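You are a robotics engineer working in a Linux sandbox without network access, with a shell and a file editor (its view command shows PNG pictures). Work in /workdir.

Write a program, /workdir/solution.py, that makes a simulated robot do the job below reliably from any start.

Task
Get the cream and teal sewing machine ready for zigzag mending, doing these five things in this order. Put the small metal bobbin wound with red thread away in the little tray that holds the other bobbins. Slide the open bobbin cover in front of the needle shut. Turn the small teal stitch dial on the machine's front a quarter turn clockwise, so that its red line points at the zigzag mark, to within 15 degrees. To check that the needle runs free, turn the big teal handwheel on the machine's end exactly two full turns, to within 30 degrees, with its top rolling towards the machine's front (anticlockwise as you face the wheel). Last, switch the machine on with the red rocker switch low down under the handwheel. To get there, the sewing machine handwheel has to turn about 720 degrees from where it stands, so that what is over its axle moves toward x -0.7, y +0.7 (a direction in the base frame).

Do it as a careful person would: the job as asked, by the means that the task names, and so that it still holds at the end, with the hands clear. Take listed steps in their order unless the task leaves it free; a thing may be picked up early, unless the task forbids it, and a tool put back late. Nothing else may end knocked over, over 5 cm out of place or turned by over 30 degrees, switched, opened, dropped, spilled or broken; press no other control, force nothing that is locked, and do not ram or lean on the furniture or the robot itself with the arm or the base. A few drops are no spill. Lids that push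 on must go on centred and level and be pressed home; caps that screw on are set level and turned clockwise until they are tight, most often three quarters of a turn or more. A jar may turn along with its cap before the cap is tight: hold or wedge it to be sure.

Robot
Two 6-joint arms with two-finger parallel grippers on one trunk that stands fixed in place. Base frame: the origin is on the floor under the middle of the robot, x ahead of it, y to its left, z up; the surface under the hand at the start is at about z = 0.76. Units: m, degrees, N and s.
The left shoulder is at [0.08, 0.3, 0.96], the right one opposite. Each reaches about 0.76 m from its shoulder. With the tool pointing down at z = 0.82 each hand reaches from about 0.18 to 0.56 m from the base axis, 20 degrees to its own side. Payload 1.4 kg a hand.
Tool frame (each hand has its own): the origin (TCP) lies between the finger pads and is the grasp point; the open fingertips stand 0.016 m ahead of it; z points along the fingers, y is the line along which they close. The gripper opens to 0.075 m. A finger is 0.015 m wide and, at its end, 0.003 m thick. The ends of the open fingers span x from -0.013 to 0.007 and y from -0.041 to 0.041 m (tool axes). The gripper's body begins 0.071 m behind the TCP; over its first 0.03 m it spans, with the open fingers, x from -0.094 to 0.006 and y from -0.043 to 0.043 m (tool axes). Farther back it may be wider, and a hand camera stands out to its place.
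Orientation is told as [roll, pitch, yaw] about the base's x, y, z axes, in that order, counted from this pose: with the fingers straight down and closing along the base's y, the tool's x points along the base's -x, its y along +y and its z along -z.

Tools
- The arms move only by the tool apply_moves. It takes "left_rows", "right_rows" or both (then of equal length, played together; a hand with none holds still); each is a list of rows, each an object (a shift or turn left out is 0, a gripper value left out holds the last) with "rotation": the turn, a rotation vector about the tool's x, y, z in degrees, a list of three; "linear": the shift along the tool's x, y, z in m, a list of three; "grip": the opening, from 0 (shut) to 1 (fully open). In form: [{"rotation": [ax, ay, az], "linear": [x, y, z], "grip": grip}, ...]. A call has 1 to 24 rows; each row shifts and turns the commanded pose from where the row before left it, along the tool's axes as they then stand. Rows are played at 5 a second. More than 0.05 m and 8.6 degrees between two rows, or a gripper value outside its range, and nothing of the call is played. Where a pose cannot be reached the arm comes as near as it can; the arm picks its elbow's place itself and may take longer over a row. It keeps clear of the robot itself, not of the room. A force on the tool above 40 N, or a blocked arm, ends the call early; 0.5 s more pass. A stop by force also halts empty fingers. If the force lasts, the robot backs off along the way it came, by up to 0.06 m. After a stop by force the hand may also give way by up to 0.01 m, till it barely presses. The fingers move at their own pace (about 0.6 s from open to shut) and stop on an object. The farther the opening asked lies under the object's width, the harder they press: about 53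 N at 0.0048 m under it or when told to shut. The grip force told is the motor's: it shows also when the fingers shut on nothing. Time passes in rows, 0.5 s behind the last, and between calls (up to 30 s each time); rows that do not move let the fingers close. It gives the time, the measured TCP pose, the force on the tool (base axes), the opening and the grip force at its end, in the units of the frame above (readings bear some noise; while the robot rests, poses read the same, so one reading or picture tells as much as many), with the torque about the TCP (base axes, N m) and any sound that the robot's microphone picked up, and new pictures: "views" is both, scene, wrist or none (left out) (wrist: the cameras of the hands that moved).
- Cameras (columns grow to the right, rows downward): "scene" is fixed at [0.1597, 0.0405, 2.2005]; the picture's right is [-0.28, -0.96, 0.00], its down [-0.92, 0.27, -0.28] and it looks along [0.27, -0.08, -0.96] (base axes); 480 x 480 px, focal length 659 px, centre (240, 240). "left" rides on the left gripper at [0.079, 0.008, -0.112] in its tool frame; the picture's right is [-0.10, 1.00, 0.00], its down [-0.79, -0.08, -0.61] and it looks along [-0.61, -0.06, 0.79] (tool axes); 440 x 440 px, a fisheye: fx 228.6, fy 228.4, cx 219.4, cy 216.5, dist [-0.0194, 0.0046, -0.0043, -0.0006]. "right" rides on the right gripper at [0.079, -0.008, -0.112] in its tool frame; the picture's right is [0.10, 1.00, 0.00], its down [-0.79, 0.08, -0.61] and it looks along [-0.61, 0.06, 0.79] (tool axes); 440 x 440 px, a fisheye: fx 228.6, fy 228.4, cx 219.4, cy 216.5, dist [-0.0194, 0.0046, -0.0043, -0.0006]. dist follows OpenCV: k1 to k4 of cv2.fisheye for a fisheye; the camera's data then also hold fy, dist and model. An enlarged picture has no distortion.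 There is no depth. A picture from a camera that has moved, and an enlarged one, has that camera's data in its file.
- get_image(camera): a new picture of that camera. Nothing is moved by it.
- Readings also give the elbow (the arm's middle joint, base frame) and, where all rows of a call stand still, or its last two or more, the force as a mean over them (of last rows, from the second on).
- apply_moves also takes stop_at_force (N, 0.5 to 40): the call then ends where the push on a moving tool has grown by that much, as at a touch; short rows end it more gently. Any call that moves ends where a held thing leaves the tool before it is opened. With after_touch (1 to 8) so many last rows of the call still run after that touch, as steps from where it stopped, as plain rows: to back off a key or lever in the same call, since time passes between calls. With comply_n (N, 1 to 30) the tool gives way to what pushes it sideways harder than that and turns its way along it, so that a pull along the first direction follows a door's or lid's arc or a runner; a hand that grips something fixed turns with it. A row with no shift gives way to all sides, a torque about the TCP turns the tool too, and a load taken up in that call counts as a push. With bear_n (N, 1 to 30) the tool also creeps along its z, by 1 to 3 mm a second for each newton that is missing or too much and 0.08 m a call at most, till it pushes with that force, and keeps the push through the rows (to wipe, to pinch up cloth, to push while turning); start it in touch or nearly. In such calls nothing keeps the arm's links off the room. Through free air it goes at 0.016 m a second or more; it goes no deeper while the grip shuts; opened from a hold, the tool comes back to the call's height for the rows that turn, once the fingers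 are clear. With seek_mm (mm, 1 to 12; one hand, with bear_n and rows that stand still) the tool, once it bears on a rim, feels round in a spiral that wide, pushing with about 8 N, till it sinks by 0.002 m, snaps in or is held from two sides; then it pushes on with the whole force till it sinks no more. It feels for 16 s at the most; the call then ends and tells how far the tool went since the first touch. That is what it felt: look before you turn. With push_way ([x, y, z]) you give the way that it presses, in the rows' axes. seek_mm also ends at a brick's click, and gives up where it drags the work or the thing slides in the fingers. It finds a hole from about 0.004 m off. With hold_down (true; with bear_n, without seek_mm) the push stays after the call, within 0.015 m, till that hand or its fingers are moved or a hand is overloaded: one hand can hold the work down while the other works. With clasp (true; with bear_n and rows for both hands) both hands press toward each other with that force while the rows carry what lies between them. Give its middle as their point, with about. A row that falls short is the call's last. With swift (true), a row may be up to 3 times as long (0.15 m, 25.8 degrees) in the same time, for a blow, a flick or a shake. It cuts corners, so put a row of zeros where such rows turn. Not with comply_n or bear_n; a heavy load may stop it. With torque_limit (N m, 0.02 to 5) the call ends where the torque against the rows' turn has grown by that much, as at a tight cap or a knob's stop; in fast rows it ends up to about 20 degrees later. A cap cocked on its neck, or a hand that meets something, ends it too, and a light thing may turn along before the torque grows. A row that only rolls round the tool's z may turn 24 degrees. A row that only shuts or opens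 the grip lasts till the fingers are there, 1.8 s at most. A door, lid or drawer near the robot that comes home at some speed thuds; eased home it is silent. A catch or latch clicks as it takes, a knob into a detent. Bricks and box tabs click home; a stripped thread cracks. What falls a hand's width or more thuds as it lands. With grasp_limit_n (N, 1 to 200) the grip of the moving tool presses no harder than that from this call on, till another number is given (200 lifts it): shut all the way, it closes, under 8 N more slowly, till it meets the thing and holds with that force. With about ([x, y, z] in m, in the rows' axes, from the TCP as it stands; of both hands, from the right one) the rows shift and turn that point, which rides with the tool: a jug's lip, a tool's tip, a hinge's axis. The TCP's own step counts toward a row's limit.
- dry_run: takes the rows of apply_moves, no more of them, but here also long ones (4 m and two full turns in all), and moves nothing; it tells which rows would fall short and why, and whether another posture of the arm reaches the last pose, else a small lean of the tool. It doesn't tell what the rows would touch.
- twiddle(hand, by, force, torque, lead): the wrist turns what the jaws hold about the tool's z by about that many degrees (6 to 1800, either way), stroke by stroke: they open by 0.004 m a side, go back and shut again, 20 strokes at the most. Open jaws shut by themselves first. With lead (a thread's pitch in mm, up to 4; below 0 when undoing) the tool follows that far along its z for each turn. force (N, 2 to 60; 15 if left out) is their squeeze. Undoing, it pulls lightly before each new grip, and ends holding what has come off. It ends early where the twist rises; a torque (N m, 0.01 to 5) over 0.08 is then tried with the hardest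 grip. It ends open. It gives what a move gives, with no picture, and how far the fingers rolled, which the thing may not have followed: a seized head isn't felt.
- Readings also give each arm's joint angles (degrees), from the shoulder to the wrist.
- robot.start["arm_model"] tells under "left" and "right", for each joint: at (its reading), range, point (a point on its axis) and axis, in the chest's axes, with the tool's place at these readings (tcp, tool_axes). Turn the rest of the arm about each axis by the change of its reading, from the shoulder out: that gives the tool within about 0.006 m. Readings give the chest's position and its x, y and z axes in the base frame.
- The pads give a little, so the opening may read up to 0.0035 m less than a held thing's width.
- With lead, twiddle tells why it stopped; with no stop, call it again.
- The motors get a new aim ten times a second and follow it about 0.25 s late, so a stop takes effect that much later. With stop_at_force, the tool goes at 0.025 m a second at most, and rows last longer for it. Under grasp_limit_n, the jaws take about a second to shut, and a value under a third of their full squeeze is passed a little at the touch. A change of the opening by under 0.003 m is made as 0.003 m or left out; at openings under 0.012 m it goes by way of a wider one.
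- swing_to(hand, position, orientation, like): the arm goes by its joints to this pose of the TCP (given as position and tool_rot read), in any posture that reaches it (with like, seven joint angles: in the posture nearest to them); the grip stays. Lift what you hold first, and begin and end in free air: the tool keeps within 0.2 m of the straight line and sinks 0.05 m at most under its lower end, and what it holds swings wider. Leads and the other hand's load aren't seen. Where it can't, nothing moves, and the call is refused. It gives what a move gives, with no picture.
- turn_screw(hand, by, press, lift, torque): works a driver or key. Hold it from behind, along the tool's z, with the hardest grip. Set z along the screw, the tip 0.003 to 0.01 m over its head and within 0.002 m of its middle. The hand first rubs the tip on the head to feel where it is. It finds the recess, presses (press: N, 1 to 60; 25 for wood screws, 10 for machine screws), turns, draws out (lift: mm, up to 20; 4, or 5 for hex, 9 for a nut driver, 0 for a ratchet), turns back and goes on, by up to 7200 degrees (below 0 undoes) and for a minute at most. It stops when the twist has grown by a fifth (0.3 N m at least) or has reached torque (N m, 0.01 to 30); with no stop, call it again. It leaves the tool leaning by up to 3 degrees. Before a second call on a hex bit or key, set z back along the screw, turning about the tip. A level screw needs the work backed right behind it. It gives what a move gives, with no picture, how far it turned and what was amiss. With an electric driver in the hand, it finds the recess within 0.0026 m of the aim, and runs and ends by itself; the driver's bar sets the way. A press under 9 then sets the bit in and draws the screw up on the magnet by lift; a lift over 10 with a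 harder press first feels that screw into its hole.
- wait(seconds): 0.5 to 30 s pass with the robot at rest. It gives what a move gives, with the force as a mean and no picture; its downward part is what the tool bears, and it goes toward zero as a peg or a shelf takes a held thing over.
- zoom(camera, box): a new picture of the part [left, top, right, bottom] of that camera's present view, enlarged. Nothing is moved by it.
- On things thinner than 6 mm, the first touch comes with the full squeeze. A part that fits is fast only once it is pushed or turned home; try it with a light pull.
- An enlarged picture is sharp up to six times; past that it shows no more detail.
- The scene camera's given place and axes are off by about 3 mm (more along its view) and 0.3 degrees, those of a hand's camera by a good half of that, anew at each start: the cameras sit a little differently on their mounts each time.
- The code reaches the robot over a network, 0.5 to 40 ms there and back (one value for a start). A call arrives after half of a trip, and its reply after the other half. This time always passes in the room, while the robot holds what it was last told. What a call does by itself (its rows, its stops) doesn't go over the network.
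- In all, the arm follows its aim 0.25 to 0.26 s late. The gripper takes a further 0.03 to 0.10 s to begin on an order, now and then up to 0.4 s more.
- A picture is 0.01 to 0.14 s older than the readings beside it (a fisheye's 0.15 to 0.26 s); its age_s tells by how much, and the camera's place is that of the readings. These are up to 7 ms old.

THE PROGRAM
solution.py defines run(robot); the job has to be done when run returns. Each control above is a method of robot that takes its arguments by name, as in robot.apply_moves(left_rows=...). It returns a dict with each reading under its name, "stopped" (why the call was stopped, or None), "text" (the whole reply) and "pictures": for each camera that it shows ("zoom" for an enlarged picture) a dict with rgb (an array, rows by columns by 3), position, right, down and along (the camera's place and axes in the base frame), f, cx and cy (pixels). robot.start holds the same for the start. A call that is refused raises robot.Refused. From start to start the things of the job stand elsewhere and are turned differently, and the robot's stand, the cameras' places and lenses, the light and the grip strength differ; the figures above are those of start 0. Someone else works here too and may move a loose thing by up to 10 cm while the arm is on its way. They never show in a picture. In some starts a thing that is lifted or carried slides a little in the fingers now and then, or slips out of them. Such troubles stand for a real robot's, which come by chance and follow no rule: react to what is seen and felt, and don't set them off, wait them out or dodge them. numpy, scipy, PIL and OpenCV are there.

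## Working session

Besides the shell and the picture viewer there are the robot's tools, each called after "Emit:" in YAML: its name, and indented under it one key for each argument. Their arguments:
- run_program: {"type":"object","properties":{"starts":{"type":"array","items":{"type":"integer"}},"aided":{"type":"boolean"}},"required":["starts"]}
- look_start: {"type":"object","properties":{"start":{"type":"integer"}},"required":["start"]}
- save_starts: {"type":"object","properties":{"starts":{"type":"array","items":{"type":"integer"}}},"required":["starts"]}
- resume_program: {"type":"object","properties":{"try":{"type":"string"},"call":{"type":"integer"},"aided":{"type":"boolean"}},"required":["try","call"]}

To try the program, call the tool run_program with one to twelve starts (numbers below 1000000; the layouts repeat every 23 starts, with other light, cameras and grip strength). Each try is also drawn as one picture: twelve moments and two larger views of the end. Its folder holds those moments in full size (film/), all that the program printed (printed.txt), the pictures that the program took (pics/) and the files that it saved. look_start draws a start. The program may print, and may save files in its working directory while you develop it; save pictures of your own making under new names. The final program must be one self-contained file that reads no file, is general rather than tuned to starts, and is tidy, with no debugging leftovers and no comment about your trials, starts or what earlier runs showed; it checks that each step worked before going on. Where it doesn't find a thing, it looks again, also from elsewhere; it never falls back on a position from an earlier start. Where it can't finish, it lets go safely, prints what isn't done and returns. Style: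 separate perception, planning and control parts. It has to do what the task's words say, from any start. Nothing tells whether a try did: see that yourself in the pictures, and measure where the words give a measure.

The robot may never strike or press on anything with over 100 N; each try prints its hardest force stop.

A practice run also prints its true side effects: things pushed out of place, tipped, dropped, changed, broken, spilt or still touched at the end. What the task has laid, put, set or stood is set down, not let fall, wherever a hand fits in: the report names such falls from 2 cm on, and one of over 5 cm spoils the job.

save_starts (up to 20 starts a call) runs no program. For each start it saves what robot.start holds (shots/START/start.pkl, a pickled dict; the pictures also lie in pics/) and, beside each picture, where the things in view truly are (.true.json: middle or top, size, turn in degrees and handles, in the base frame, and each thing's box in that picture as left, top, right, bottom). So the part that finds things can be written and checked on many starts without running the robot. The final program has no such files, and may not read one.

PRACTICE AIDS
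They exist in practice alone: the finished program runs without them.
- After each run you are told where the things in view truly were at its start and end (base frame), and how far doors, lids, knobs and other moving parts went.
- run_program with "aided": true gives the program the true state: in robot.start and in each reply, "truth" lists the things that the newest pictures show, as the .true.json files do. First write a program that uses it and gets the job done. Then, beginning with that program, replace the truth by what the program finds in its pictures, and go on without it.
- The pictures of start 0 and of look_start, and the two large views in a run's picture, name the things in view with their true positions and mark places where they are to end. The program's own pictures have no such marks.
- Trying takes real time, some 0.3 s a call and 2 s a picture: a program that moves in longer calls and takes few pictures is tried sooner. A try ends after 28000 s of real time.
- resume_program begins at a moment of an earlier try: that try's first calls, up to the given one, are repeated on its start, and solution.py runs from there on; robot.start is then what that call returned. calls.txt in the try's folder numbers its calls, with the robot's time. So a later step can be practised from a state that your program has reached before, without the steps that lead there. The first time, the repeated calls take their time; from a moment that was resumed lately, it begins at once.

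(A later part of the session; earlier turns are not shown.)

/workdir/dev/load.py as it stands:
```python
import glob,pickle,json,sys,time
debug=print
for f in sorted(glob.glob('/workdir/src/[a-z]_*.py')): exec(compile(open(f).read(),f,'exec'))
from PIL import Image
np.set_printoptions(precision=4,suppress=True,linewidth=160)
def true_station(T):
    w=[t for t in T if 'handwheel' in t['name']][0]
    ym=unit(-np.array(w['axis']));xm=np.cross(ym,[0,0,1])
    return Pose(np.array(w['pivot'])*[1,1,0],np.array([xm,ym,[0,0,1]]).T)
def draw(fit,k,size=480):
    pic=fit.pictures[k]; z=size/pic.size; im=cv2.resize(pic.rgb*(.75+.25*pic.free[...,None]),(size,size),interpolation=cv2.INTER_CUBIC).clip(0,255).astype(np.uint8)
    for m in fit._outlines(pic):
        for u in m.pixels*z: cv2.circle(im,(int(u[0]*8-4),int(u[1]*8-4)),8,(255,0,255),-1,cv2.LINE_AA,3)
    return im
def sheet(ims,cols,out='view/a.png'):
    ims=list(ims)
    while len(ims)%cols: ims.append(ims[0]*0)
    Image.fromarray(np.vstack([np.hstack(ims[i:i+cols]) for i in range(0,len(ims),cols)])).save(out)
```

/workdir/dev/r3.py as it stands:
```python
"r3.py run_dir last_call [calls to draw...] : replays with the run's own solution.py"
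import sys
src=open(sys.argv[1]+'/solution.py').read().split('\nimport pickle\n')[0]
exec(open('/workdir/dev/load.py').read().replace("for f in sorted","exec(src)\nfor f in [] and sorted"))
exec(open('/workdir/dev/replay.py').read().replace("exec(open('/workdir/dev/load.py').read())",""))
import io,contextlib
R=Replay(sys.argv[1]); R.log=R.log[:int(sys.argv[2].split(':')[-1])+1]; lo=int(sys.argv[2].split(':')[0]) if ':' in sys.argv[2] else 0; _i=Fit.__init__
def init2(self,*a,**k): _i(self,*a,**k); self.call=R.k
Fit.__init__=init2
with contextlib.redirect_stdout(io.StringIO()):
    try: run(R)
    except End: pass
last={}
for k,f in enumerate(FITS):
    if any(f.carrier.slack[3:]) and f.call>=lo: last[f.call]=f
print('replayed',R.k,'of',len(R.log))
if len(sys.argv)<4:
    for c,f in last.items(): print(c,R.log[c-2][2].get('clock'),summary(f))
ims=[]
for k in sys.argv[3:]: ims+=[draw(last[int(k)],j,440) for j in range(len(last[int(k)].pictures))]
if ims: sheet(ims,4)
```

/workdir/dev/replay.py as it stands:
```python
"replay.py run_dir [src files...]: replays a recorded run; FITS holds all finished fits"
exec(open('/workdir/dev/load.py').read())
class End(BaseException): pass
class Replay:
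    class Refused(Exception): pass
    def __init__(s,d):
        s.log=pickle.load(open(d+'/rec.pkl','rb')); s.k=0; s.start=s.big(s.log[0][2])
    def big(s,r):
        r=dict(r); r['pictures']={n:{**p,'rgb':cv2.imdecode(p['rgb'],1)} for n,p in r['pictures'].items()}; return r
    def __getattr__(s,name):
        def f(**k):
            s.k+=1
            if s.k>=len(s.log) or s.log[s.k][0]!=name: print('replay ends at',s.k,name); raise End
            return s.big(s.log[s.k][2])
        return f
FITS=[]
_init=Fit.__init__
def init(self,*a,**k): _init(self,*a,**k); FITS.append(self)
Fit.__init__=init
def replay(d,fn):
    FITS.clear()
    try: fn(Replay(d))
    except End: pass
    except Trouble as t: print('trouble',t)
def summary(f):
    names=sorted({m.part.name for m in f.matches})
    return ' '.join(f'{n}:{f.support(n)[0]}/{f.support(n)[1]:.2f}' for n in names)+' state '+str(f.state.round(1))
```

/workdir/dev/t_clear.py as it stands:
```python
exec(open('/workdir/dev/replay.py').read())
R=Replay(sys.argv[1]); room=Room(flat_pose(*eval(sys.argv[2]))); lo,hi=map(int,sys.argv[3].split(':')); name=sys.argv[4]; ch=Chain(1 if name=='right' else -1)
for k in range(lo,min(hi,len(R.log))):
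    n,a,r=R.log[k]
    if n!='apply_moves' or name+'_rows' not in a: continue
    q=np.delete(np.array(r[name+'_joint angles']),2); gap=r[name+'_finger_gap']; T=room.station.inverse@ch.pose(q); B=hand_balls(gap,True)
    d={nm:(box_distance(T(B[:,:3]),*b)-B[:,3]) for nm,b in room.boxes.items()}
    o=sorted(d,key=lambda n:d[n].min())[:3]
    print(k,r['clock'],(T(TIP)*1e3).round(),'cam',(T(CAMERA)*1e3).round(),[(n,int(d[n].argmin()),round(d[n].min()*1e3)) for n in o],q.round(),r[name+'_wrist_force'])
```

Emit:
run_program:
  starts: [23,28,30,31,35,43]

```text
start 23: the program ran to its end; ended at 26 s after 14 calls; force stops 0; side effects: none; picture: runs/017_start23/film.png
truly, at the start (base frame, m): bobbin middle [0.569, 0.117, 0.766], turned 166.0 degrees; bobbin tray top [0.665, 0.212, 0.763], turned 135.0 degrees; sewing machine bobbin cover middle [0.73, 0.104, 0.837], slid to 0.042 (shut 0.0, open 0.042); sewing machine stitch dial middle [0.563, -0.129, 0.96], turned to 0.0 degrees (shut 0.0, open 180.0); sewing machine handwheel middle [0.572, -0.234, 1.0], turned to -0.0 degrees (shut 0.0, open 360.0); sewing machine power switch middle [0.563, -0.215, 0.805], turned to -7.0 degrees (shut -7.0, open 7.0); pin cushion middle [0.349, -0.29, 0.78]; folded top middle [0.507, -0.411, 0.836], turned -129.0 degrees; folded shirt middle [0.502, -0.414, 0.813], turned -128.0 degrees; folded jeans middle [0.502, -0.409, 0.78], turned -130.0 degrees; thread spool middle [0.327, -0.143, 0.786], turned 135.0 degrees; thread spool middle [0.277, -0.164, 0.786], turned 135.0 degrees; thread spool middle [0.348, -0.093, 0.786], turned 135.0 degrees; bobbin middle [0.614, 0.234, 0.77], turned 45.0 degrees; bobbin middle [0.643, 0.262, 0.77], turned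 45.0 degrees; sewing desk right top drawer middle [0.413, -0.173, 0.623], slid to 0.0 (shut 0.0, open 0.343)
truly, at the end (base frame, m): bobbin middle [0.569, 0.117, 0.766], turned 166.0 degrees; bobbin tray top [0.665, 0.212, 0.763], turned 135.0 degrees; sewing machine bobbin cover middle [0.73, 0.104, 0.837], slid to 0.042 (shut 0.0, open 0.042); sewing machine stitch dial middle [0.563, -0.129, 0.96], turned to 0.0 degrees (shut 0.0, open 180.0); sewing machine handwheel middle [0.572, -0.234, 1.0], turned to -0.0 degrees (shut 0.0, open 360.0); sewing machine power switch middle [0.563, -0.215, 0.805], turned to -7.0 degrees (shut -7.0, open 7.0); pin cushion middle [0.349, -0.29, 0.78]; folded top middle [0.507, -0.411, 0.836], turned -129.0 degrees; folded shirt middle [0.502, -0.414, 0.813], turned -128.0 degrees; folded jeans middle [0.502, -0.409, 0.78], turned -130.0 degrees; thread spool middle [0.277, -0.164, 0.786], turned 135.0 degrees; thread spool middle [0.327, -0.143, 0.786], turned 135.0 degrees; thread spool middle [0.348, -0.093, 0.786], turned 135.0 degrees; sewing machine plug middle [0.685, -0.43, 0.89], turned -135.0 degrees
truly, parts that move: sewing machine bobbin cover slides from 0 (shut) to 42 (open) mm: 42 at the start, 42 to 42 on the way, 42 at the end; sewing machine stitch dial turns from 0 (shut) to 180 (open) degrees: 0 at the start, 0 to 0 on the way, 0 at the end; sewing machine handwheel turns from 0 (shut) to 360 (open) degrees: -0 at the start, -0 to -0 on the way, -0 at the end; sewing machine power switch turns from -7 (shut) to 7 (open) degrees: -7 at the start, -7 to -7 on the way, -7 at the end; sewing desk right top drawer slides from 0 (shut) to 343 (open) mm: 0 at the start, 0 to 0 on the way, 0 at the end; sewing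 machine speed slider slides from 0 (shut) to 50 (open) mm: 0 at the start, 0 to 0 on the way, 0 at the end; sewing machine start button slides from 0 (shut) to 2 (open) mm: -0 at the start, -0 to -0 on the way, -0 at the end; sewing machine needle bar slides from 0 (shut) to 11 (open) mm: 0 at the start, 0 to 0 on the way, 0 at the end
Trying to put the red bobbin in the tray: the left arm doesn't reach that far.
Trying to put the red bobbin in the tray: the left arm doesn't reach that far.
Trying to put the red bobbin in the tray: the left arm doesn't reach that far.
Trying to put the red bobbin in the tray: the left arm doesn't reach that far.
Trying to put the red bobbin in the tray: the left arm doesn't reach that far.
Trying to put the red bobbin in the tray: the left arm doesn't reach that far.
Not done: put the red bobbin in the tray; slide the bobbin cover shut; set the dial to zigzag; turn the handwheel twice round; switch the machine on.

start 28: the program ran to its end; ended at 499 s after 379 calls; force stops 1, the hardest at 40 N; side effects: none; picture: runs/017_start28/film.png
truly, at the start (base frame, m): bobbin middle [0.69, 0.219, 0.766], turned -10.0 degrees; bobbin tray top [0.735, 0.283, 0.763], turned 135.0 degrees; sewing machine bobbin cover middle [0.801, 0.175, 0.837], slid to 0.042 (shut 0.0, open 0.042); sewing machine stitch dial middle [0.634, -0.059, 0.96], turned to 0.0 degrees (shut 0.0, open 180.0); sewing machine handwheel middle [0.642, -0.164, 1.0], turned to -0.0 degrees (shut 0.0, open 360.0); sewing machine power switch middle [0.633, -0.145, 0.805], turned to -7.0 degrees (shut -7.0, open 7.0); pin cushion middle [0.42, -0.219, 0.78]; folded top middle [0.578, -0.34, 0.836], turned -129.0 degrees; folded shirt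 middle [0.573, -0.343, 0.813], turned -128.0 degrees; folded jeans middle [0.573, -0.338, 0.78], turned -130.0 degrees; thread spool middle [0.348, -0.093, 0.786], turned 135.0 degrees; thread spool middle [0.397, -0.072, 0.786], turned 135.0 degrees; thread spool middle [0.419, -0.023, 0.786], turned 135.0 degrees; bobbin middle [0.685, 0.305, 0.77], turned 45.0 degrees; bobbin middle [0.713, 0.333, 0.77], turned 45.0 degrees; sewing desk right top drawer middle [0.484, -0.102, 0.623], slid to 0.0 (shut 0.0, open 0.343)
truly, at the end (base frame, m): bobbin middle [0.714, 0.287, 0.77], turned -18.0 degrees; bobbin tray top [0.735, 0.283, 0.763], turned 135.0 degrees; sewing machine bobbin cover middle [0.831, 0.145, 0.837], slid to 0.0 (shut 0.0, open 0.042); sewing machine stitch dial middle [0.634, -0.059, 0.96], turned to 90.0 degrees (shut 0.0, open 180.0); sewing machine handwheel middle [0.642, -0.164, 1.0], turned to 717.4 degrees (shut 0.0, open 360.0); sewing machine power switch middle [0.633, -0.145, 0.805], turned to 7.0 degrees (shut -7.0, open 7.0); pin cushion middle [0.42, -0.219, 0.78]; folded top middle [0.578, -0.34, 0.836], turned -129.0 degrees; folded shirt middle [0.573, -0.343, 0.813], turned -128.0 degrees; folded jeans middle [0.573, -0.338, 0.78], turned -130.0 degrees; thread spool middle [0.348, -0.093, 0.786], turned 135.0 degrees; thread spool middle [0.397, -0.072, 0.786], turned 135.0 degrees
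truly, parts that move: sewing machine bobbin cover slides from 0 (shut) to 42 (open) mm: 42 at the start, -0 to 42 on the way, 0 at the end; sewing machine stitch dial turns from 0 (shut) to 180 (open) degrees: 0 at the start, 0 to 91.6 on the way, 90 at the end; sewing machine handwheel turns from 0 (shut) to 360 (open) degrees: -0 at the start, -0 to 717.4 on the way, 717.4 at the end; sewing machine power switch turns from -7 (shut) to 7 (open) degrees: -7 at the start, -7 to 7 on the way, 7 at the end; sewing desk right top drawer slides from 0 (shut) to 343 (open) mm: 0 at the start, 0 to 0 on the way, 0 at the end; sewing machine speed slider slides from 0 (shut) to 50 (open) mm: 0 at the start, 0 to 0 on the way, 0 at the end; sewing machine needle bar slides from 0 (shut) to 11 (open) mm: 0 at the start, 0 to 0.6 on the way, 0.6 at the end; sewing machine presser foot slides from 0 (shut) to 12 (open) mm: 12 at the start, 11.9 to 12 on the way, 11.9 at the end
STOP 99 stopped in row 2 (left hand): the force on the tool passed its limit at 40 N (the readings are from after the stop); the commanded pose is now the measured one
All done.

start 30: the program ran to its end; ended at 518 s after 410 calls; force stops 0; side effects: none; picture: runs/017_start30/film.png
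truly, at the start (base frame, m): bobbin middle [0.419, 0.303, 0.766], turned 108.0 degrees; bobbin tray top [0.42, 0.42, 0.763], turned 180.0 degrees; sewing machine bobbin cover middle [0.543, 0.39, 0.837], slid to 0.042 (shut 0.0, open 0.042); sewing machine stitch dial middle [0.59, 0.107, 0.96], turned to 0.0 degrees (shut 0.0, open 180.0); sewing machine handwheel middle [0.67, 0.038, 1.0], turned to -0.0 degrees (shut 0.0, open 360.0); sewing machine power switch middle [0.65, 0.046, 0.805], turned to -7.0 degrees (shut -7.0, open 7.0); bobbin middle [0.369, 0.4, 0.77], turned 90.0 degrees; bobbin middle [0.437, 0.4, 0.77], turned 90.0 degrees; bobbin middle [0.471, 0.4, 0.77], turned 90.0 degrees; bobbin tray middle [0.42, 0.42, 0.766], turned 180.0 degrees; bobbin middle [0.403, 0.44, 0.77], turned 90.0 degrees; bobbin middle [0.369, 0.44, 0.77], turned 90.0 degrees; bobbin middle [0.437, 0.44, 0.77], turned 90.0 degrees; bobbin middle [0.471, 0.44, 0.77], turned 90.0 degrees; thread spool middle [0.412, -0.12, 0.786], turned -180.0 degrees; pin cushion middle [0.552, -0.158, 0.78]
truly, at the end (base frame, m): bobbin middle [0.402, 0.41, 0.77], turned 111.0 degrees; bobbin tray top [0.42, 0.42, 0.763], turned -180.0 degrees; sewing machine bobbin cover middle [0.585, 0.39, 0.837], slid to 0.0 (shut 0.0, open 0.042); sewing machine stitch dial middle [0.59, 0.107, 0.96], turned to 90.0 degrees (shut 0.0, open 180.0); sewing machine handwheel middle [0.67, 0.038, 1.0], turned to 722.7 degrees (shut 0.0, open 360.0); sewing machine power switch middle [0.65, 0.046, 0.805], turned to 7.0 degrees (shut -7.0, open 7.0); bobbin middle [0.369, 0.4, 0.77], turned 90.0 degrees; bobbin middle [0.369, 0.44, 0.77], turned 90.0 degrees; bobbin middle [0.403, 0.44, 0.77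], turned 90.0 degrees; bobbin middle [0.437, 0.4, 0.77], turned 90.0 degrees; bobbin tray middle [0.42, 0.42, 0.766], turned -180.0 degrees; bobbin middle [0.437, 0.44, 0.77], turned 90.0 degrees; bobbin middle [0.471, 0.4, 0.77], turned 90.0 degrees; sewing machine speed slider middle [0.61, 0.282, 1.011], slid to 0.0 (shut 0.0, open 0.05); sewing machine start button middle [0.612, 0.388, 0.95], slid to -0.0 (shut 0.0, open 0.002); bobbin middle [0.471, 0.44, 0.77], turned 90.0 degrees
truly, parts that move: sewing machine bobbin cover slides from 0 (shut) to 42 (open) mm: 42 at the start, -0 to 42 on the way, 0 at the end; sewing machine stitch dial turns from 0 (shut) to 180 (open) degrees: 0 at the start, 0 to 90.3 on the way, 90 at the end; sewing machine handwheel turns from 0 (shut) to 360 (open) degrees: -0 at the start, -0 to 722.7 on the way, 722.7 at the end; sewing machine power switch turns from -7 (shut) to 7 (open) degrees: -7 at the start, -7 to 7 on the way, 7 at the end; sewing machine speed slider slides from 0 (shut) to 50 (open) mm: 0 at the start, 0 to 0 on the way, 0 at the end; sewing machine start button slides from 0 (shut) to 2 (open) mm: -0 at the start, -0 to -0 on the way, -0 at the end; sewing machine needle bar slides from 0 (shut) to 11 (open) mm: 0 at the start, 0 to 0.6 on the way, 0.6 at the end; sewing machine foot lever turns from 0 (shut) to 60 (open) degrees: 60 at the start, 59.8 to 60 on the way, 59.8 at the end
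STOP 340 stopped in row 7 (right hand): the arm was blocked (hand on something outside); the commanded pose is now the measured one
Trying to switch the machine on: the display stays dark.
All done.

start 31: the program ran to its end; ended at 609 s after 423 calls; force stops 0; side effects: none; picture: runs/017_start31/film.png
truly, at the start (base frame, m): bobbin middle [0.426, 0.121, 0.766], turned -13.0 degrees; bobbin tray top [0.42, 0.22, 0.763], turned 180.0 degrees; sewing machine bobbin cover middle [0.543, 0.19, 0.837], slid to 0.042 (shut 0.0, open 0.042); sewing machine stitch dial middle [0.59, -0.093, 0.96], turned to 0.0 degrees (shut 0.0, open 180.0); sewing machine handwheel middle [0.67, -0.162, 1.0], turned to -0.0 degrees (shut 0.0, open 360.0); sewing machine power switch middle [0.65, -0.154, 0.805], turned to -7.0 degrees (shut -7.0, open 7.0); thread spool middle [0.412, -0.32, 0.786], turned -180.0 degrees; thread spool middle [0.432, -0.27, 0.786], turned -180.0 degrees; thread spool middle [0.412, -0.22, 0.786], turned -180.0 degrees; bobbin middle [0.403, 0.24, 0.77], turned 90.0 degrees; bobbin middle [0.369, 0.24, 0.77], turned 90.0 degrees; bobbin middle [0.437, 0.24, 0.77], turned 90.0 degrees; bobbin tray middle [0.42, 0.22, 0.766], turned 180.0 degrees; bobbin middle [0.471, 0.24, 0.77], turned 90.0 degrees; bobbin middle [0.369, 0.2, 0.77], turned 90.0 degrees; bobbin middle [0.437, 0.2, 0.77], turned 90.0 degrees
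truly, at the end (base frame, m): bobbin middle [0.4, 0.207, 0.77], turned -13.0 degrees; bobbin tray top [0.419, 0.22, 0.763], turned 180.0 degrees; sewing machine bobbin cover middle [0.585, 0.19, 0.837], slid to 0.0 (shut 0.0, open 0.042); sewing machine stitch dial middle [0.59, -0.093, 0.96], turned to 90.0 degrees (shut 0.0, open 180.0); sewing machine handwheel middle [0.67, -0.162, 1.0], turned to 716.7 degrees (shut 0.0, open 360.0); sewing machine power switch middle [0.65, -0.154, 0.805], turned to 7.0 degrees (shut -7.0, open 7.0); thread spool middle [0.412, -0.32, 0.786], turned -180.0 degrees; thread spool middle [0.432, -0.27, 0.786], turned -180.0 degrees; bobbin middle [0.368, 0.24, 0.77], turned 90.0 degrees; thread spool middle [0.412, -0.22, 0.786], turned -180.0 degrees; bobbin middle [0.402, 0.24, 0.77], turned 90.0 degrees; bobbin middle [0.368, 0.2, 0.77], turned 90.0 degrees; bobbin middle [0.436, 0.24, 0.77], turned 90.0 degrees; bobbin tray middle [0.419, 0.22, 0.766], turned 180.0 degrees; bobbin middle [0.47, 0.24, 0.77], turned 90.0 degrees; bobbin middle [0.437, 0.2, 0.77], turned 90.0 degrees
truly, parts that move: sewing machine bobbin cover slides from 0 (shut) to 42 (open) mm: 42 at the start, -0 to 42 on the way, 0 at the end; sewing machine stitch dial turns from 0 (shut) to 180 (open) degrees: 0 at the start, 0 to 91.2 on the way, 90 at the end; sewing machine handwheel turns from 0 (shut) to 360 (open) degrees: -0 at the start, -0.5 to 716.7 on the way, 716.7 at the end; sewing machine power switch turns from -7 (shut) to 7 (open) degrees: -7 at the start, -7 to 7 on the way, 7 at the end; sewing machine start button slides from 0 (shut) to 2 (open) mm: -0 at the start, -0 to -0 on the way, -0 at the end; sewing machine speed slider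 slides from 0 (shut) to 50 (open) mm: 0 at the start, 0 to 0 on the way, 0 at the end; sewing machine needle bar slides from 0 (shut) to 11 (open) mm: 0 at the start, 0 to 0.6 on the way, 0.6 at the end; sewing machine presser foot slides from 0 (shut) to 12 (open) mm: 12 at the start, 11.9 to 12 on the way, 11.9 at the end
All done.

start 35: the program ran to its end; ended at 683 s after 518 calls; force stops 0; side effects: none; picture: runs/017_start35/film.png
truly, at the start (base frame, m): bobbin middle [0.53, 0.213, 0.766], turned -133.0 degrees; bobbin tray top [0.52, 0.32, 0.763], turned 180.0 degrees; sewing machine bobbin cover middle [0.643, 0.29, 0.837], slid to 0.042 (shut 0.0, open 0.042); sewing machine stitch dial middle [0.69, 0.007, 0.96], turned to 0.0 degrees (shut 0.0, open 180.0); sewing machine handwheel middle [0.77, -0.062, 1.0], turned to -0.0 degrees (shut 0.0, open 360.0); sewing machine power switch middle [0.75, -0.054, 0.805], turned to -7.0 degrees (shut -7.0, open 7.0); bobbin middle [0.469, 0.3, 0.77], turned 90.0 degrees; bobbin middle [0.469, 0.34, 0.77], turned 90.0 degrees; bobbin middle [0.503, 0.34, 0.77], turned 90.0 degrees; thread spool middle [0.512, -0.22, 0.786], turned -180.0 degrees; bobbin tray middle [0.52, 0.32, 0.766], turned 180.0 degrees; bobbin middle [0.537, 0.3, 0.77], turned 90.0 degrees; bobbin middle [0.537, 0.34, 0.77], turned 90.0 degrees; bobbin middle [0.571, 0.3, 0.77], turned 90.0 degrees; bobbin middle [0.571, 0.34, 0.77], turned 90.0 degrees; thread spool middle [0.532, -0.17, 0.786], turned -180.0 degrees
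truly, at the end (base frame, m): bobbin middle [0.509, 0.309, 0.77], turned -131.0 degrees; bobbin tray top [0.52, 0.32, 0.763], turned 180.0 degrees; sewing machine bobbin cover middle [0.685, 0.29, 0.837], slid to 0.0 (shut 0.0, open 0.042); sewing machine stitch dial middle [0.69, 0.007, 0.96], turned to 90.0 degrees (shut 0.0, open 180.0); sewing machine handwheel middle [0.77, -0.062, 1.0], turned to 723.5 degrees (shut 0.0, open 360.0); sewing machine power switch middle [0.75, -0.054, 0.805], turned to 7.0 degrees (shut -7.0, open 7.0); bobbin middle [0.469, 0.34, 0.77], turned 90.0 degrees; bobbin middle [0.469, 0.3, 0.77], turned 90.0 degrees; bobbin middle [0.503, 0.34, 0.77], turned 90.0 degrees; bobbin tray middle [0.52, 0.32, 0.766], turned 180.0 degrees; bobbin middle [0.537, 0.34, 0.77], turned 90.0 degrees; bobbin middle [0.537, 0.3, 0.77], turned 90.0 degrees; thread spool middle [0.512, -0.22, 0.786], turned -180.0 degrees; bobbin middle [0.571, 0.34, 0.77], turned 90.0 degrees; bobbin middle [0.571, 0.3, 0.77], turned 90.0 degrees; thread spool middle [0.532, -0.17, 0.786], turned -180.0 degrees
truly, parts that move: sewing machine bobbin cover slides from 0 (shut) to 42 (open) mm: 42 at the start, -0 to 42 on the way, 0 at the end; sewing machine stitch dial turns from 0 (shut) to 180 (open) degrees: 0 at the start, 0 to 90 on the way, 90 at the end; sewing machine handwheel turns from 0 (shut) to 360 (open) degrees: -0 at the start, -0 to 723.5 on the way, 723.5 at the end; sewing machine power switch turns from -7 (shut) to 7 (open) degrees: -7 at the start, -7 to 7 on the way, 7 at the end; sewing machine start button slides from 0 (shut) to 2 (open) mm: -0 at the start, -0 to -0 on the way, -0 at the end; sewing machine speed slider slides from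 0 (shut) to 50 (open) mm: 0 at the start, 0 to 0 on the way, 0 at the end; sewing machine needle bar slides from 0 (shut) to 11 (open) mm: 0 at the start, 0 to 0.7 on the way, 0.7 at the end; sewing machine presser foot slides from 0 (shut) to 12 (open) mm: 12 at the start, 11.9 to 12 on the way, 11.9 at the end
All done.

start 43: the program ran to its end; ended at 550 s after 428 calls; force stops 1, the hardest at 40 N; side effects: none; picture: runs/017_start43/film.png
truly, at the start (base frame, m): bobbin middle [0.38, 0.231, 0.766], turned -42.0 degrees; bobbin tray top [0.37, 0.37, 0.763], turned 180.0 degrees; sewing machine bobbin cover middle [0.493, 0.34, 0.837], slid to 0.042 (shut 0.0, open 0.042); sewing machine stitch dial middle [0.54, 0.057, 0.96], turned to 0.0 degrees (shut 0.0, open 180.0); sewing machine handwheel middle [0.62, -0.012, 1.0], turned to -0.0 degrees (shut 0.0, open 360.0); sewing machine power switch middle [0.6, -0.004, 0.805], turned to -7.0 degrees (shut -7.0, open 7.0); bobbin middle [0.387, 0.35, 0.77], turned 90.0 degrees; bobbin middle [0.421, 0.35, 0.77], turned 90.0 degrees; bobbin tray middle [0.37, 0.37, 0.766], turned 180.0 degrees; bobbin middle [0.387, 0.39, 0.77], turned 90.0 degrees; bobbin middle [0.319, 0.35, 0.77], turned 90.0 degrees; bobbin middle [0.421, 0.39, 0.77], turned 90.0 degrees; bobbin middle [0.353, 0.39, 0.77], turned 90.0 degrees; bobbin middle [0.319, 0.39, 0.77], turned 90.0 degrees; thread spool middle [0.362, -0.17, 0.786], turned -180.0 degrees; pin cushion middle [0.502, -0.208, 0.78]
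truly, at the end (base frame, m): bobbin middle [0.35, 0.361, 0.77], turned -41.0 degrees; bobbin tray top [0.37, 0.37, 0.763], turned -180.0 degrees; sewing machine bobbin cover middle [0.535, 0.34, 0.837], slid to 0.0 (shut 0.0, open 0.042); sewing machine stitch dial middle [0.54, 0.057, 0.96], turned to 90.0 degrees (shut 0.0, open 180.0); sewing machine handwheel middle [0.62, -0.011, 1.0], turned to 719.5 degrees (shut 0.0, open 360.0); sewing machine power switch middle [0.6, -0.004, 0.805], turned to 7.0 degrees (shut -7.0, open 7.0); bobbin middle [0.319, 0.39, 0.77], turned 90.0 degrees; bobbin middle [0.319, 0.35, 0.77], turned 90.0 degrees; bobbin middle [0.353, 0.39, 0.77], turned 90.0 degrees; sewing machine start button middle [0.562, 0.338, 0.95], slid to -0.0 (shut 0.0, open 0.002); bobbin middle [0.387, 0.39, 0.77], turned 90.0 degrees; bobbin middle [0.387, 0.35, 0.77], turned 90.0 degrees; bobbin tray middle [0.37, 0.37, 0.766], turned -180.0 degrees; bobbin middle [0.421, 0.39, 0.77], turned 90.0 degrees; bobbin middle [0.421, 0.35, 0.77], turned 90.0 degrees; sewing machine speed slider middle [0.56, 0.232, 1.011], slid to 0.0 (shut 0.0, open 0.05)
truly, parts that move: sewing machine bobbin cover slides from 0 (shut) to 42 (open) mm: 42 at the start, -0 to 42 on the way, 0 at the end; sewing machine stitch dial turns from 0 (shut) to 180 (open) degrees: 0 at the start, 0 to 90 on the way, 90 at the end; sewing machine handwheel turns from 0 (shut) to 360 (open) degrees: -0 at the start, -0.3 to 719.5 on the way, 719.5 at the end; sewing machine power switch turns from -7 (shut) to 7 (open) degrees: -7 at the start, -7 to 7 on the way, 7 at the end; sewing machine start button slides from 0 (shut) to 2 (open) mm: -0 at the start, -0 to -0 on the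 way, -0 at the end; sewing machine speed slider slides from 0 (shut) to 50 (open) mm: 0 at the start, 0 to 0 on the way, 0 at the end; sewing machine foot lever turns from 0 (shut) to 60 (open) degrees: 60 at the start, 59.7 to 60 on the way, 59.7 at the end; sewing machine needle bar slides from 0 (shut) to 11 (open) mm: 0 at the start, 0 to 0.6 on the way, 0.6 at the end
STOP 229 stopped in row 2 (right hand): the force on the tool passed its limit at 40 N (the readings are from after the stop); the commanded pose is now the measured one
Trying to turn the handwheel twice round: the right hand met something.
Trying to switch the machine on: the display stays dark.
All done.
```

```bash
cd /workdir; cp -r src dev/src_017; cat runs/017_start23/log.txt; cat runs/017_start23/calls.txt | cut -c1-150; python dev/r3.py runs/017_start23 14; echo; sed -n 1,45p runs/017_start28/log.txt
```

```text
   6 Trying to put the red bobbin in the tray: the left arm doesn't reach that far.
   8 Trying to put the red bobbin in the tray: the left arm doesn't reach that far.
   9 Trying to put the red bobbin in the tray: the left arm doesn't reach that far.
  10 Trying to put the red bobbin in the tray: the left arm doesn't reach that far.
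  11 Trying to put the red bobbin in the tray: the left arm doesn't reach that far.
  12 Trying to put the red bobbin in the tray: the left arm doesn't reach that far.
  14 Not done: put the red bobbin in the tray; slide the bobbin cover shut; set the dial to zigzag; turn the handwheel twice round; switch the machine on.
1 1.6 s apply_moves
2 3.1 s apply_moves
3 7.1 s apply_moves
4 10.9 s apply_moves
5 10.9 s get_image
6 10.9 s zoom
7 12.3 s apply_moves
8 14.9 s apply_moves
9 16.1 s apply_moves
10 17.2 s apply_moves
11 18.4 s apply_moves
12 19.6 s apply_moves
13 20.8 s apply_moves
14 25.7 s apply_moves
replayed 14 of 15
0 20.8 finger:33/0.80 state [-2.3 -1.  -0.1  0.4 -0.5  0. ]
6 10.9 bed:4/0.18 button:15/0.79 dial:35/0.95 display:32/0.97 head:28/0.67 plate:63/0.93 slider:19/1.00 state [-0.6 -1.1  1.5  1.1 -1.   0.2]

  10  bobbin [-236.9  291.8  759.6] [10.5  4.  -8.4] [ 2.9  4.  -4.8]
  13  spot [-16.8 -12.1   0. ] 17.9 [-250.3  370.1    0. ]
  19  bobbin [-236.9  293.5  759.6] [  4.5   6.  -10. ] [ 2.3  6.5 -3.1]
  25  bobbin [-236.9  295.2  759.5] [ 3.2  4.9 -9.6] [ 2.   6.9 -3.4]
  33  gap 0.0186 [ 1.1  0.5 -1.6]
  38  over [ 5.  -3.5 29.3] 0.0186
  41  over [ 0.7 -0.5 31.4] 0.0186
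  45  down [0.5 1.  1. ] 0.0186
  51  bobbin [-269.4  357.8  764. ] [11.6  6.4 -8.9] [ 2.4  4.7 -4.2]
  51 done put the red bobbin in the tray 69.3
  54  cover 41.8 (84, np.float64(0.9032258064516129))
  73   R [-16.3   0.4   0. ] [ 0.3  0.7 -0.5  0.5  0.1  0.2]
  74   R [-12.7  -1.   -0.1] [ 0.2  0.6 -0.4  0.6  0.2  0. ]
  75   R [-9.8 -0.5  0.5] [ 0.3  0.6 -0.5  0.7  0.6 -0.1]
  76   R [-6.6 -0.3  0. ] [ 0.2  0.9 -0.7  0.4  0.4 -0.2]
  77   R [-2.7  0.4  0.3] [ 0.1  0.8 -0.5  0.3  0.3 -0.3]
  78   N 0.0 [-1.6  0.6  0.5]
  79   N 0.6 [ 0.1 -0.5  0.5]
  80   N 0.9 [ 0.8  1.  -0.1]
  81   N 1.8 [ 3.   1.8 -0.8]
  82   N 2.6 [ 4.9  1.5 -0.3]
  83   N 3.5 [ 8.2  1.1 -0.4]
  84   N 3.9 [10.5  1.2 -0.2]
  85   N 4.7 [13.8  0.9  0. ]
  86   N 5.2 [17.5  0.7 -0.1]
  87   N 5.4 [21.   0.5 -0.1]
  88   N 5.7 [24.9  0.4  0.1]
  89   N 5.8 [29.3  0.6  0.3]
  90   N 5.6 [32.6  0.9  0.2]
  91   N 5.9 [35.2  0.6  0.3]
  92   N 6.7 [37.1  0.3  0.4]
  93   N 7.1 [38.7  0.3  0.6]
  94   N 7.6 [40.8  0.4  0.8]
  95   N 7.7 [42.9  0.1  0.5]
  96   N 7.6 [45.2  0.4  0.3]
  97   N 7.2 [45.7  0.6  0.5]
  98   N 8.8 [46.4  0.   0. ]
  99 STOP 99 stopped in row 2 (left hand): the force on the tool passed its limit at 40 N (the readings are from after the stop); the commanded pose is now the measured one
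 105  cover -0.5 (65, np.float64(0.6770833333333334))
 105 done slide the bobbin cover shut 141.4
 105 left 0 -100 0
 108 count -0.6 0.0 145.5
 127  hold 0.0387 [ 0.3  0.4 -1. ] [0.3 0.8 1. ]
 133 HEARD 133 click
 138 count 89.5 90.6 184.6
```

```bash
cd /workdir && for s in 30 43; do echo == $s; sed -n '/done turn the handwheel/,$p' runs/017_start$s/log.txt | cut -c1-120; done; sed -n '/done set the dial/,/done turn/p' runs/017_start43/log.txt | cut -c1-150
```

```text
== 30
 297 done turn the handwheel twice round 368.7
 321   R [  0.4 -15.4  -1.5] [ 0.2  0.5  0.6 -0.7  0.3  0.1]
 322   R [ -1.1 -12.   -1.8] [ 0.2  0.4  0.4 -0.5  0.5  0.1]
 323   R [ 1.  -9.   1.1] [ 0.1  0.4  0.5 -0.4  0.2  0.1]
 324   R [ 0.2 -6.2 -0.4] [ 0.1  0.4  0.5 -0.4  0.2  0.2]
 325   R [-0.1 -4.1  0.5] [ 0.3  0.6  0.3 -0.3  0.5  0.4]
 326   N 0.0 [-1.3 -1.9 -0.8]
 327   N 0.0 [-1.8 -0.6 -1. ]
 328   N 0.4 [-1.1  0.3 -1.3]
 329   N 1.2 [-1.   0.9 -1.7]
 330   N 2.3 [-0.9  1.3 -2. ]
 331   N 3.8 [-0.2  2.5 -3.1]
 332   N 4.9 [ 0.1  3.2 -3.9]
 333   N 6.5 [-0.1  4.3 -3.7]
 334   N 7.9 [-0.6  4.9 -3.3]
 335   N 10.1 [-0.8  6.5 -3.7]
 336   N 11.6 [-1.   7.5 -3.7]
 337   N 13.7 [-1.5  8.7 -3.7]
 338   N 16.0 [-1.8 10.1 -3.7]
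 339   N 18.3 [-2.4 11.5 -3.8]
 340 STOP 340 stopped in row 7 (right hand): the arm was blocked (hand on something outside); the commanded pose is now 
 350 display [0.0041 0.0064 0.0093] 1.0
 350 Trying to switch the machine on: the display stays dark.
 356 display [0.0038 0.0055 0.0071] 1.0
 380   R [  1.8 -11.5   6.1] [-0.1  1.  -0.5  1.3  0.5 -1.1]
 381   R [ -0.  -11.7  -1.2] [ 0.   0.8 -0.4  1.3  0.8 -1.3]
 382   R [-1.2 -9.  -2.1] [-0.   0.8 -0.6  1.1  0.7 -1. ]
 383   R [ 0.6 -6.6  0.9] [ 0.1  0.9 -0.5  0.8  0.7 -0.7]
 384   R [ 0.1 -3.4  0.7] [ 0.1  1.  -0.5  0.9  0.7 -0.3]
 385   N 0.0 [ 0.4 -0.5  0.1]
 386   N 0.0 [-0.6  1.4 -0.2]
 387   N 0.0 [-0.2  2.5  0.1]
 388   N 0.6 [ 0.8  3.2 -0. ]
 389   N 1.6 [ 0.7  3.6 -0.3]
 390   N 2.9 [ 0.7  4.5 -0.6]
 391   N 4.2 [ 0.6  5.  -0.8]
 392   N 5.8 [ 0.5  6.5 -0.4]
 393   N 6.9 [ 0.3  7.  -0.4]
 394   N 8.9 [-0.1  8.4 -0.6]
 395   N 10.5 [-0.1  9.6 -1. ]
 396   N 12.1 [-0.3 10.3 -0.9]
 397   N 14.9 [-0.6 12.  -0.8]
 398 HEARD 398 click
 398   N 16.9 [-0.3 14.1  0.1]
 408 display [0.436  0.5217 0.5779] 1.0
 408 done switch the machine on 511.1
 410 All done.
== 43
 329 done turn the handwheel twice round 415.0
 348   R [  0.5 -14.1   0.8] [ 0.1  0.4 -0.2  0.2  0.8 -0. ]
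 349   R [ -0.4 -11.1  -0.3] [ 0.1  0.4 -0.2 -0.   0.5 -0. ]
 350   R [-0.4 -9.3 -0.2] [ 0.1  0.5 -0.3 -0.2  0.5 -0. ]
 351   R [-1.  -4.4  0.3] [-0.1  0.6 -0.4 -0.2  0.4 -0. ]
 352   R [ 0.4 -3.5  0.5] [-0.1  0.7 -0.4 -0.2  0.2  0. ]
 353   N 0.0 [-0.2 -1.4 -0.9]
 354   N 0.0 [ 0.5 -0.3 -0.1]
 355   N 0.6 [ 0.8  0.  -0.2]
 356   N 1.7 [ 1.   0.3 -0.6]
 357   N 3.2 [ 1.4  1.1 -1. ]
 358   N 4.6 [ 1.2  1.7 -0.9]
 359   N 6.3 [ 1.4  2.2 -1. ]
 360   N 8.4 [ 1.2  3.4 -0.8]
 361   N 10.1 [ 1.2  4.3 -0.6]
 362   N 12.4 [ 1.4  5.2 -0.6]
 363   N 15.1 [ 1.   6.5 -0.2]
 364   N 17.7 [0.9 7.7 0.5]
 365   N 20.7 [0.6 9.1 0.5]
 366   N 24.0 [ 0.6 10.4  0.9]
 376 display [0. 0. 0.] 1.0
 376 Trying to switch the machine on: the display stays dark.
 382 display [0.     0.     0.0006] 1.0
 403   R [ -1.1 -16.   -2. ] [-0.   0.6 -0.8  0.   0.   0. ]
 404   R [ -0.2 -12.1   0.9] [ 0.   0.6 -0.7  0.   0.4  0.1]
 405   R [  0.5 -10.1   0.4] [ 0.1  0.6 -0.7  0.   0.5  0.1]
 406   R [ 1.1 -5.1  0.4] [ 0.1  0.4 -0.5  0.2  0.5  0.1]
 407   R [-0.3 -2.7 -0.7] [ 0.1  0.4 -0.7  0.5  0.5  0. ]
 408   N 0.0 [ 0.6 -1.   0.5]
 409   N 0.2 [0.8 1.4 1.5]
 410   N 0.0 [1.3 1.4 1.3]
 411   N 1.1 [1.2 2.1 1.5]
 412   N 2.3 [1.6 2.6 0.6]
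 413   N 3.7 [1.8 3.3 0.5]
 414   N 5.2 [1.5 4.1 0.8]
 415   N 6.8 [1.9 4.7 0.7]
 416 HEARD 416 click
 416   N 9.0 [2.  7.2 1.9]
 426 display [0.2024 0.2895 0.3509] 1.0
 426 done switch the machine on 542.2
 428 All done.
 127 done set the dial to zigzag 173.7
 127 right -10 15 115
 133 count 0.0 0.0 189.1
 140  hold 0.071 [ 0.1 -0.2  1.2] [-0.5  0.1 -0.4]
 160  hold 0.0716 [-0.   0.   2.3] [ 0.2 -0.   0.1]
 178  hold 0.0712 [1.5 0.4 0.1] [-1.2  0.  -1.2]
 188 count 254.0 240.0 255.2
 205  hold 0.0713 [-0.   1.7  0.6] [-0.   0.1  0.3]
 229 STOP 229 stopped in row 2 (right hand): the force on the tool passed its limit at 40 N (the readings are from after the stop); the commanded pose
 229 Trying to turn the handwheel twice round: the right hand met something.
 231 right -10 15 115
 234 count 361.3 80.0 303.4
 244  hold 0.071 [-0.9  1.3 -0. ] [-0.1 -0.1  0.1]
 258  hold 0.0718 [-1.2  1.   1.1] [0.4 0.1 0.1]
 272  hold 0.0712 [ 0.7 -0.1  1.7] [-1.2  0.6 -1.8]
 282 count 601.9 240.0 362.7
 292  hold 0.0714 [-0.8  1.5 -0.2] [ 0.1 -0.  -0.5]
 307  hold 0.0715 [0.2 1.5 0.5] [-1.   0.3 -1.3]
 316 count 707.4 100.4 401.5
 323  hold 0.0718 [-0.6  1.  -1. ] [0.5 0.1 1.3]
 329 count 720.0 12.6 415.0
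 329 done turn the handwheel twice round 415.0
```

```bash
cd /workdir && python dev/t_clear.py runs/017_start43 "(.62,0,0)" 205:232 right | cut -c1-200; python dev/r3.py runs/017_start43 130:231
```

```text
205 272.1 [ 12.   6. 995.] cam [  35. -136.  951.] [('pillar', 29, -8), ('wheel', 32, -6), ('dial', 29, 56)] [ 14.  54.  52.  12.  23. -55.] [1.9, 1.4, 0.8]
206 273.4 [ 12.   8. 997.] cam [  47. -135.  962.] [('pillar', 14, -9), ('wheel', 32, -7), ('dial', 31, 57)] [ 15.  49.  66.  -2.  25. -65.] [6.8, 1.9, -0.9]
207 274.8 [  13.    8. 1000.] cam [  57. -134.  976.] [('pillar', 14, -10), ('wheel', 31, -5), ('dial', 26, 58)] [ 16.  46.  75. -16.  27. -74.] [3.2, 1.4, -1.8]
208 276.1 [  13.    8. 1002.] cam [  61. -133.  992.] [('pillar', 14, -10), ('wheel', 31, -5), ('dial', 26, 60)] [ 16.  46.  82. -29.  28. -84.] [-0.8, 0.3, -0.1]
209 277.4 [  12.    9. 1004.] cam [  62. -133. 1009.] [('pillar', 14, -11), ('wheel', 32, -3), ('dial', 26, 64)] [ 16.  48.  85. -40.  28. -94.] [0.4, 0.0, 2.0]
210 278.8 [  13.    7. 1006.] cam [  59. -135. 1026.] [('pillar', 14, -10), ('wheel', 32, -5), ('dial', 25, 72)] [  16.   52.   86.  -50.   28. -104.] [-3.7, -1.8, 0.7]
211 279.5 [  13.    6. 1007.] cam [  59. -136. 1027.] [('pillar', 14, -9), ('wheel', 32, -4), ('dial', 25, 74)] [  16.   52.   86.  -50.   28. -105.] [-2.4, -1.1, 1.8]
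212 281.0 [  13.  -33. 1010.] cam [  59. -175. 1030.] [('wheel', 29, 12), ('pillar', 14, 30), ('wall', 0, 84)] [  11.   50.   89.  -52.   24. -104.] [8.6, 3.2, -2.0]
213 285.6 [  12.  -38. 1000.] cam [  34. -179.  956.] [('wheel', 29, 14), ('pillar', 29, 36), ('clothes', 0, 81)] [ 10.  52.  55.  18.  19. -61.] [-7.6, -1.8, -1.4]
216 286.8 [ 13. -37. 999.] cam [  35. -178.  954.] [('wheel', 29, 13), ('pillar', 29, 35), ('clothes', 0, 79)] [ 10.  52.  55.  17.  19. -60.] [-1.3, -0.4, 1.4]
217 287.7 [ 12. -36. 989.] cam [  35. -177.  943.] [('wheel', 29, 12), ('pillar', 29, 34), ('clothes', 0, 69)] [ 10.  52.  57.  14.  19. -60.] [-3.8, -1.3, 0.5]
218 288.6 [ 12. -36. 991.] cam [  35. -178.  947.] [('wheel', 29, 13), ('pillar', 29, 35), ('clothes', 0, 72)] [ 10.  53.  54.  18.  19. -61.] [-10.2, -1.0, -2.5]
219 289.6 [ 13. -36. 992.] cam [  36. -178.  947.] [('wheel', 29, 12), ('pillar', 29, 34), ('clothes', 0, 72)] [ 10.  53.  55.  16.  19. -61.] [4.7, -1.3, -1.4]
220 290.5 [ 13. -36. 989.] cam [  35. -178.  945.] [('wheel', 29, 13), ('pillar', 29, 35), ('clothes', 0, 70)] [ 10.  52.  55.  16.  19. -61.] [7.2, 0.6, 0.6]
223 291.8 [ 10. -37. 989.] cam [  32. -179.  945.] [('wheel', 29, 13), ('pillar', 29, 35), ('clothes', 0, 71)] [ 10.  52.  55.  18.  19. -61.] [-0.4, -0.8, -1.8]
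224 292.7 [ 13. -34. 996.] cam [  35. -175.  951.] [('wheel', 29, 10), ('pillar', 29, 32), ('clothes', 0, 77)] [ 10.  52.  56.  15.  20. -60.] [7.5, -0.6, 0.2]
225 293.6 [ 13. -36. 995.] cam [  34. -178.  950.] [('wheel', 29, 12), ('pillar', 29, 34), ('clothes', 0, 76)] [ 10.  52.  56.  16.  20. -60.] [-2.5, 0.2, -1.4]
226 294.6 [ 12. -36. 995.] cam [  35. -178.  951.] [('wheel', 29, 12), ('pillar', 29, 34), ('clothes', 0, 76)] [ 10.  52.  56.  16.  20. -61.] [-5.2, 0.2, -0.6]
227 295.5 [ 12. -35. 997.] cam [  35. -177.  953.] [('wheel', 29, 11), ('pillar', 29, 33), ('clothes', 0, 79)] [ 10.  52.  55.  17.  20. -61.] [-5.4, -0.2, -1.3]
228 297.2 [ 14.  -9. 998.] cam [  33. -152.  953.] [('wheel', 29, -12), ('pillar', 29, 8), ('dial', 29, 66)] [ 13.  53.  53.  14.  22. -55.] [-8.7, -6.4, -1.5]
229 298.6 [ 10.  10. 993.] cam [  31. -133.  948.] [('pillar', 29, -11), ('wheel', 32, -9), ('dial', 29, 51)] [ 15.  54.  54.  11.  24. -54.] [1.1, 0.3, -0.3]
230 299.3 [ 10.  10. 993.] cam [  32. -132.  949.] [('pillar', 29, -11), ('wheel', 32, -10), ('dial', 29, 51)] [ 15.  54.  54.  11.  24. -54.] [-0.3, 0.5, -0.4]
231 300.8 [ 12. -31. 988.] cam [  32. -173.  944.] [('wheel', 29, 7), ('pillar', 29, 29), ('clothes', 0, 70)] [ 11.  52.  56.  16.  21. -59.] [5.6, 1.2, -0.2]
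replayed 232 of 232
133 189.1 bed:12/0.80 dial:37/0.95 ring:23/0.85 switch:20/0.95 wheel:90/0.94 state [-1.2 -0.6  0.3  0.6  0.8  0.3]
136 191.8 bed:3/0.43 dial:8/0.89 switch:15/1.00 wheel:61/0.92 state [ 0.1 -0.6  0.2 -0.1 -0.1  0.2]
150 210.7 bed:2/0.40 dial:8/0.89 switch:13/1.00 wheel:60/0.88 state [-0.2  0.1 -0.1 -0.   0.4 -0.1]
170 235.3 dial:8/0.89 switch:11/1.00 wheel:63/0.95 state [-0.  -0.   0.1 -0.1 -0.   0.1]
188 255.2 bed:23/0.85 dial:21/0.88 ring:20/0.74 switch:20/0.95 wheel:90/0.94 state [-0.2  0.5 -0.7 -0.3 -0.1  0.4]
191 259.5 dial:8/0.89 switch:8/1.00 wheel:67/0.97 state [ 0.2 -0.5  0.6  0.2  0.  -0.4]
198 264.7 bed:3/0.60 dial:8/0.89 switch:15/1.00 wheel:58/0.91 state [ 0.2 -0.2 -0.7  0.7  0.4 -0.2]
215 285.6 dial:7/0.78 switch:11/1.00 wheel:65/0.93 state [-0.1  0.1  0.8 -0.4 -0.3 -0.1]
222 290.5 bed:3/0.43 dial:8/0.89 switch:15/1.00 wheel:59/0.89 state [ 0.2 -0.3 -0.6  0.4  0.3  0.1]
```

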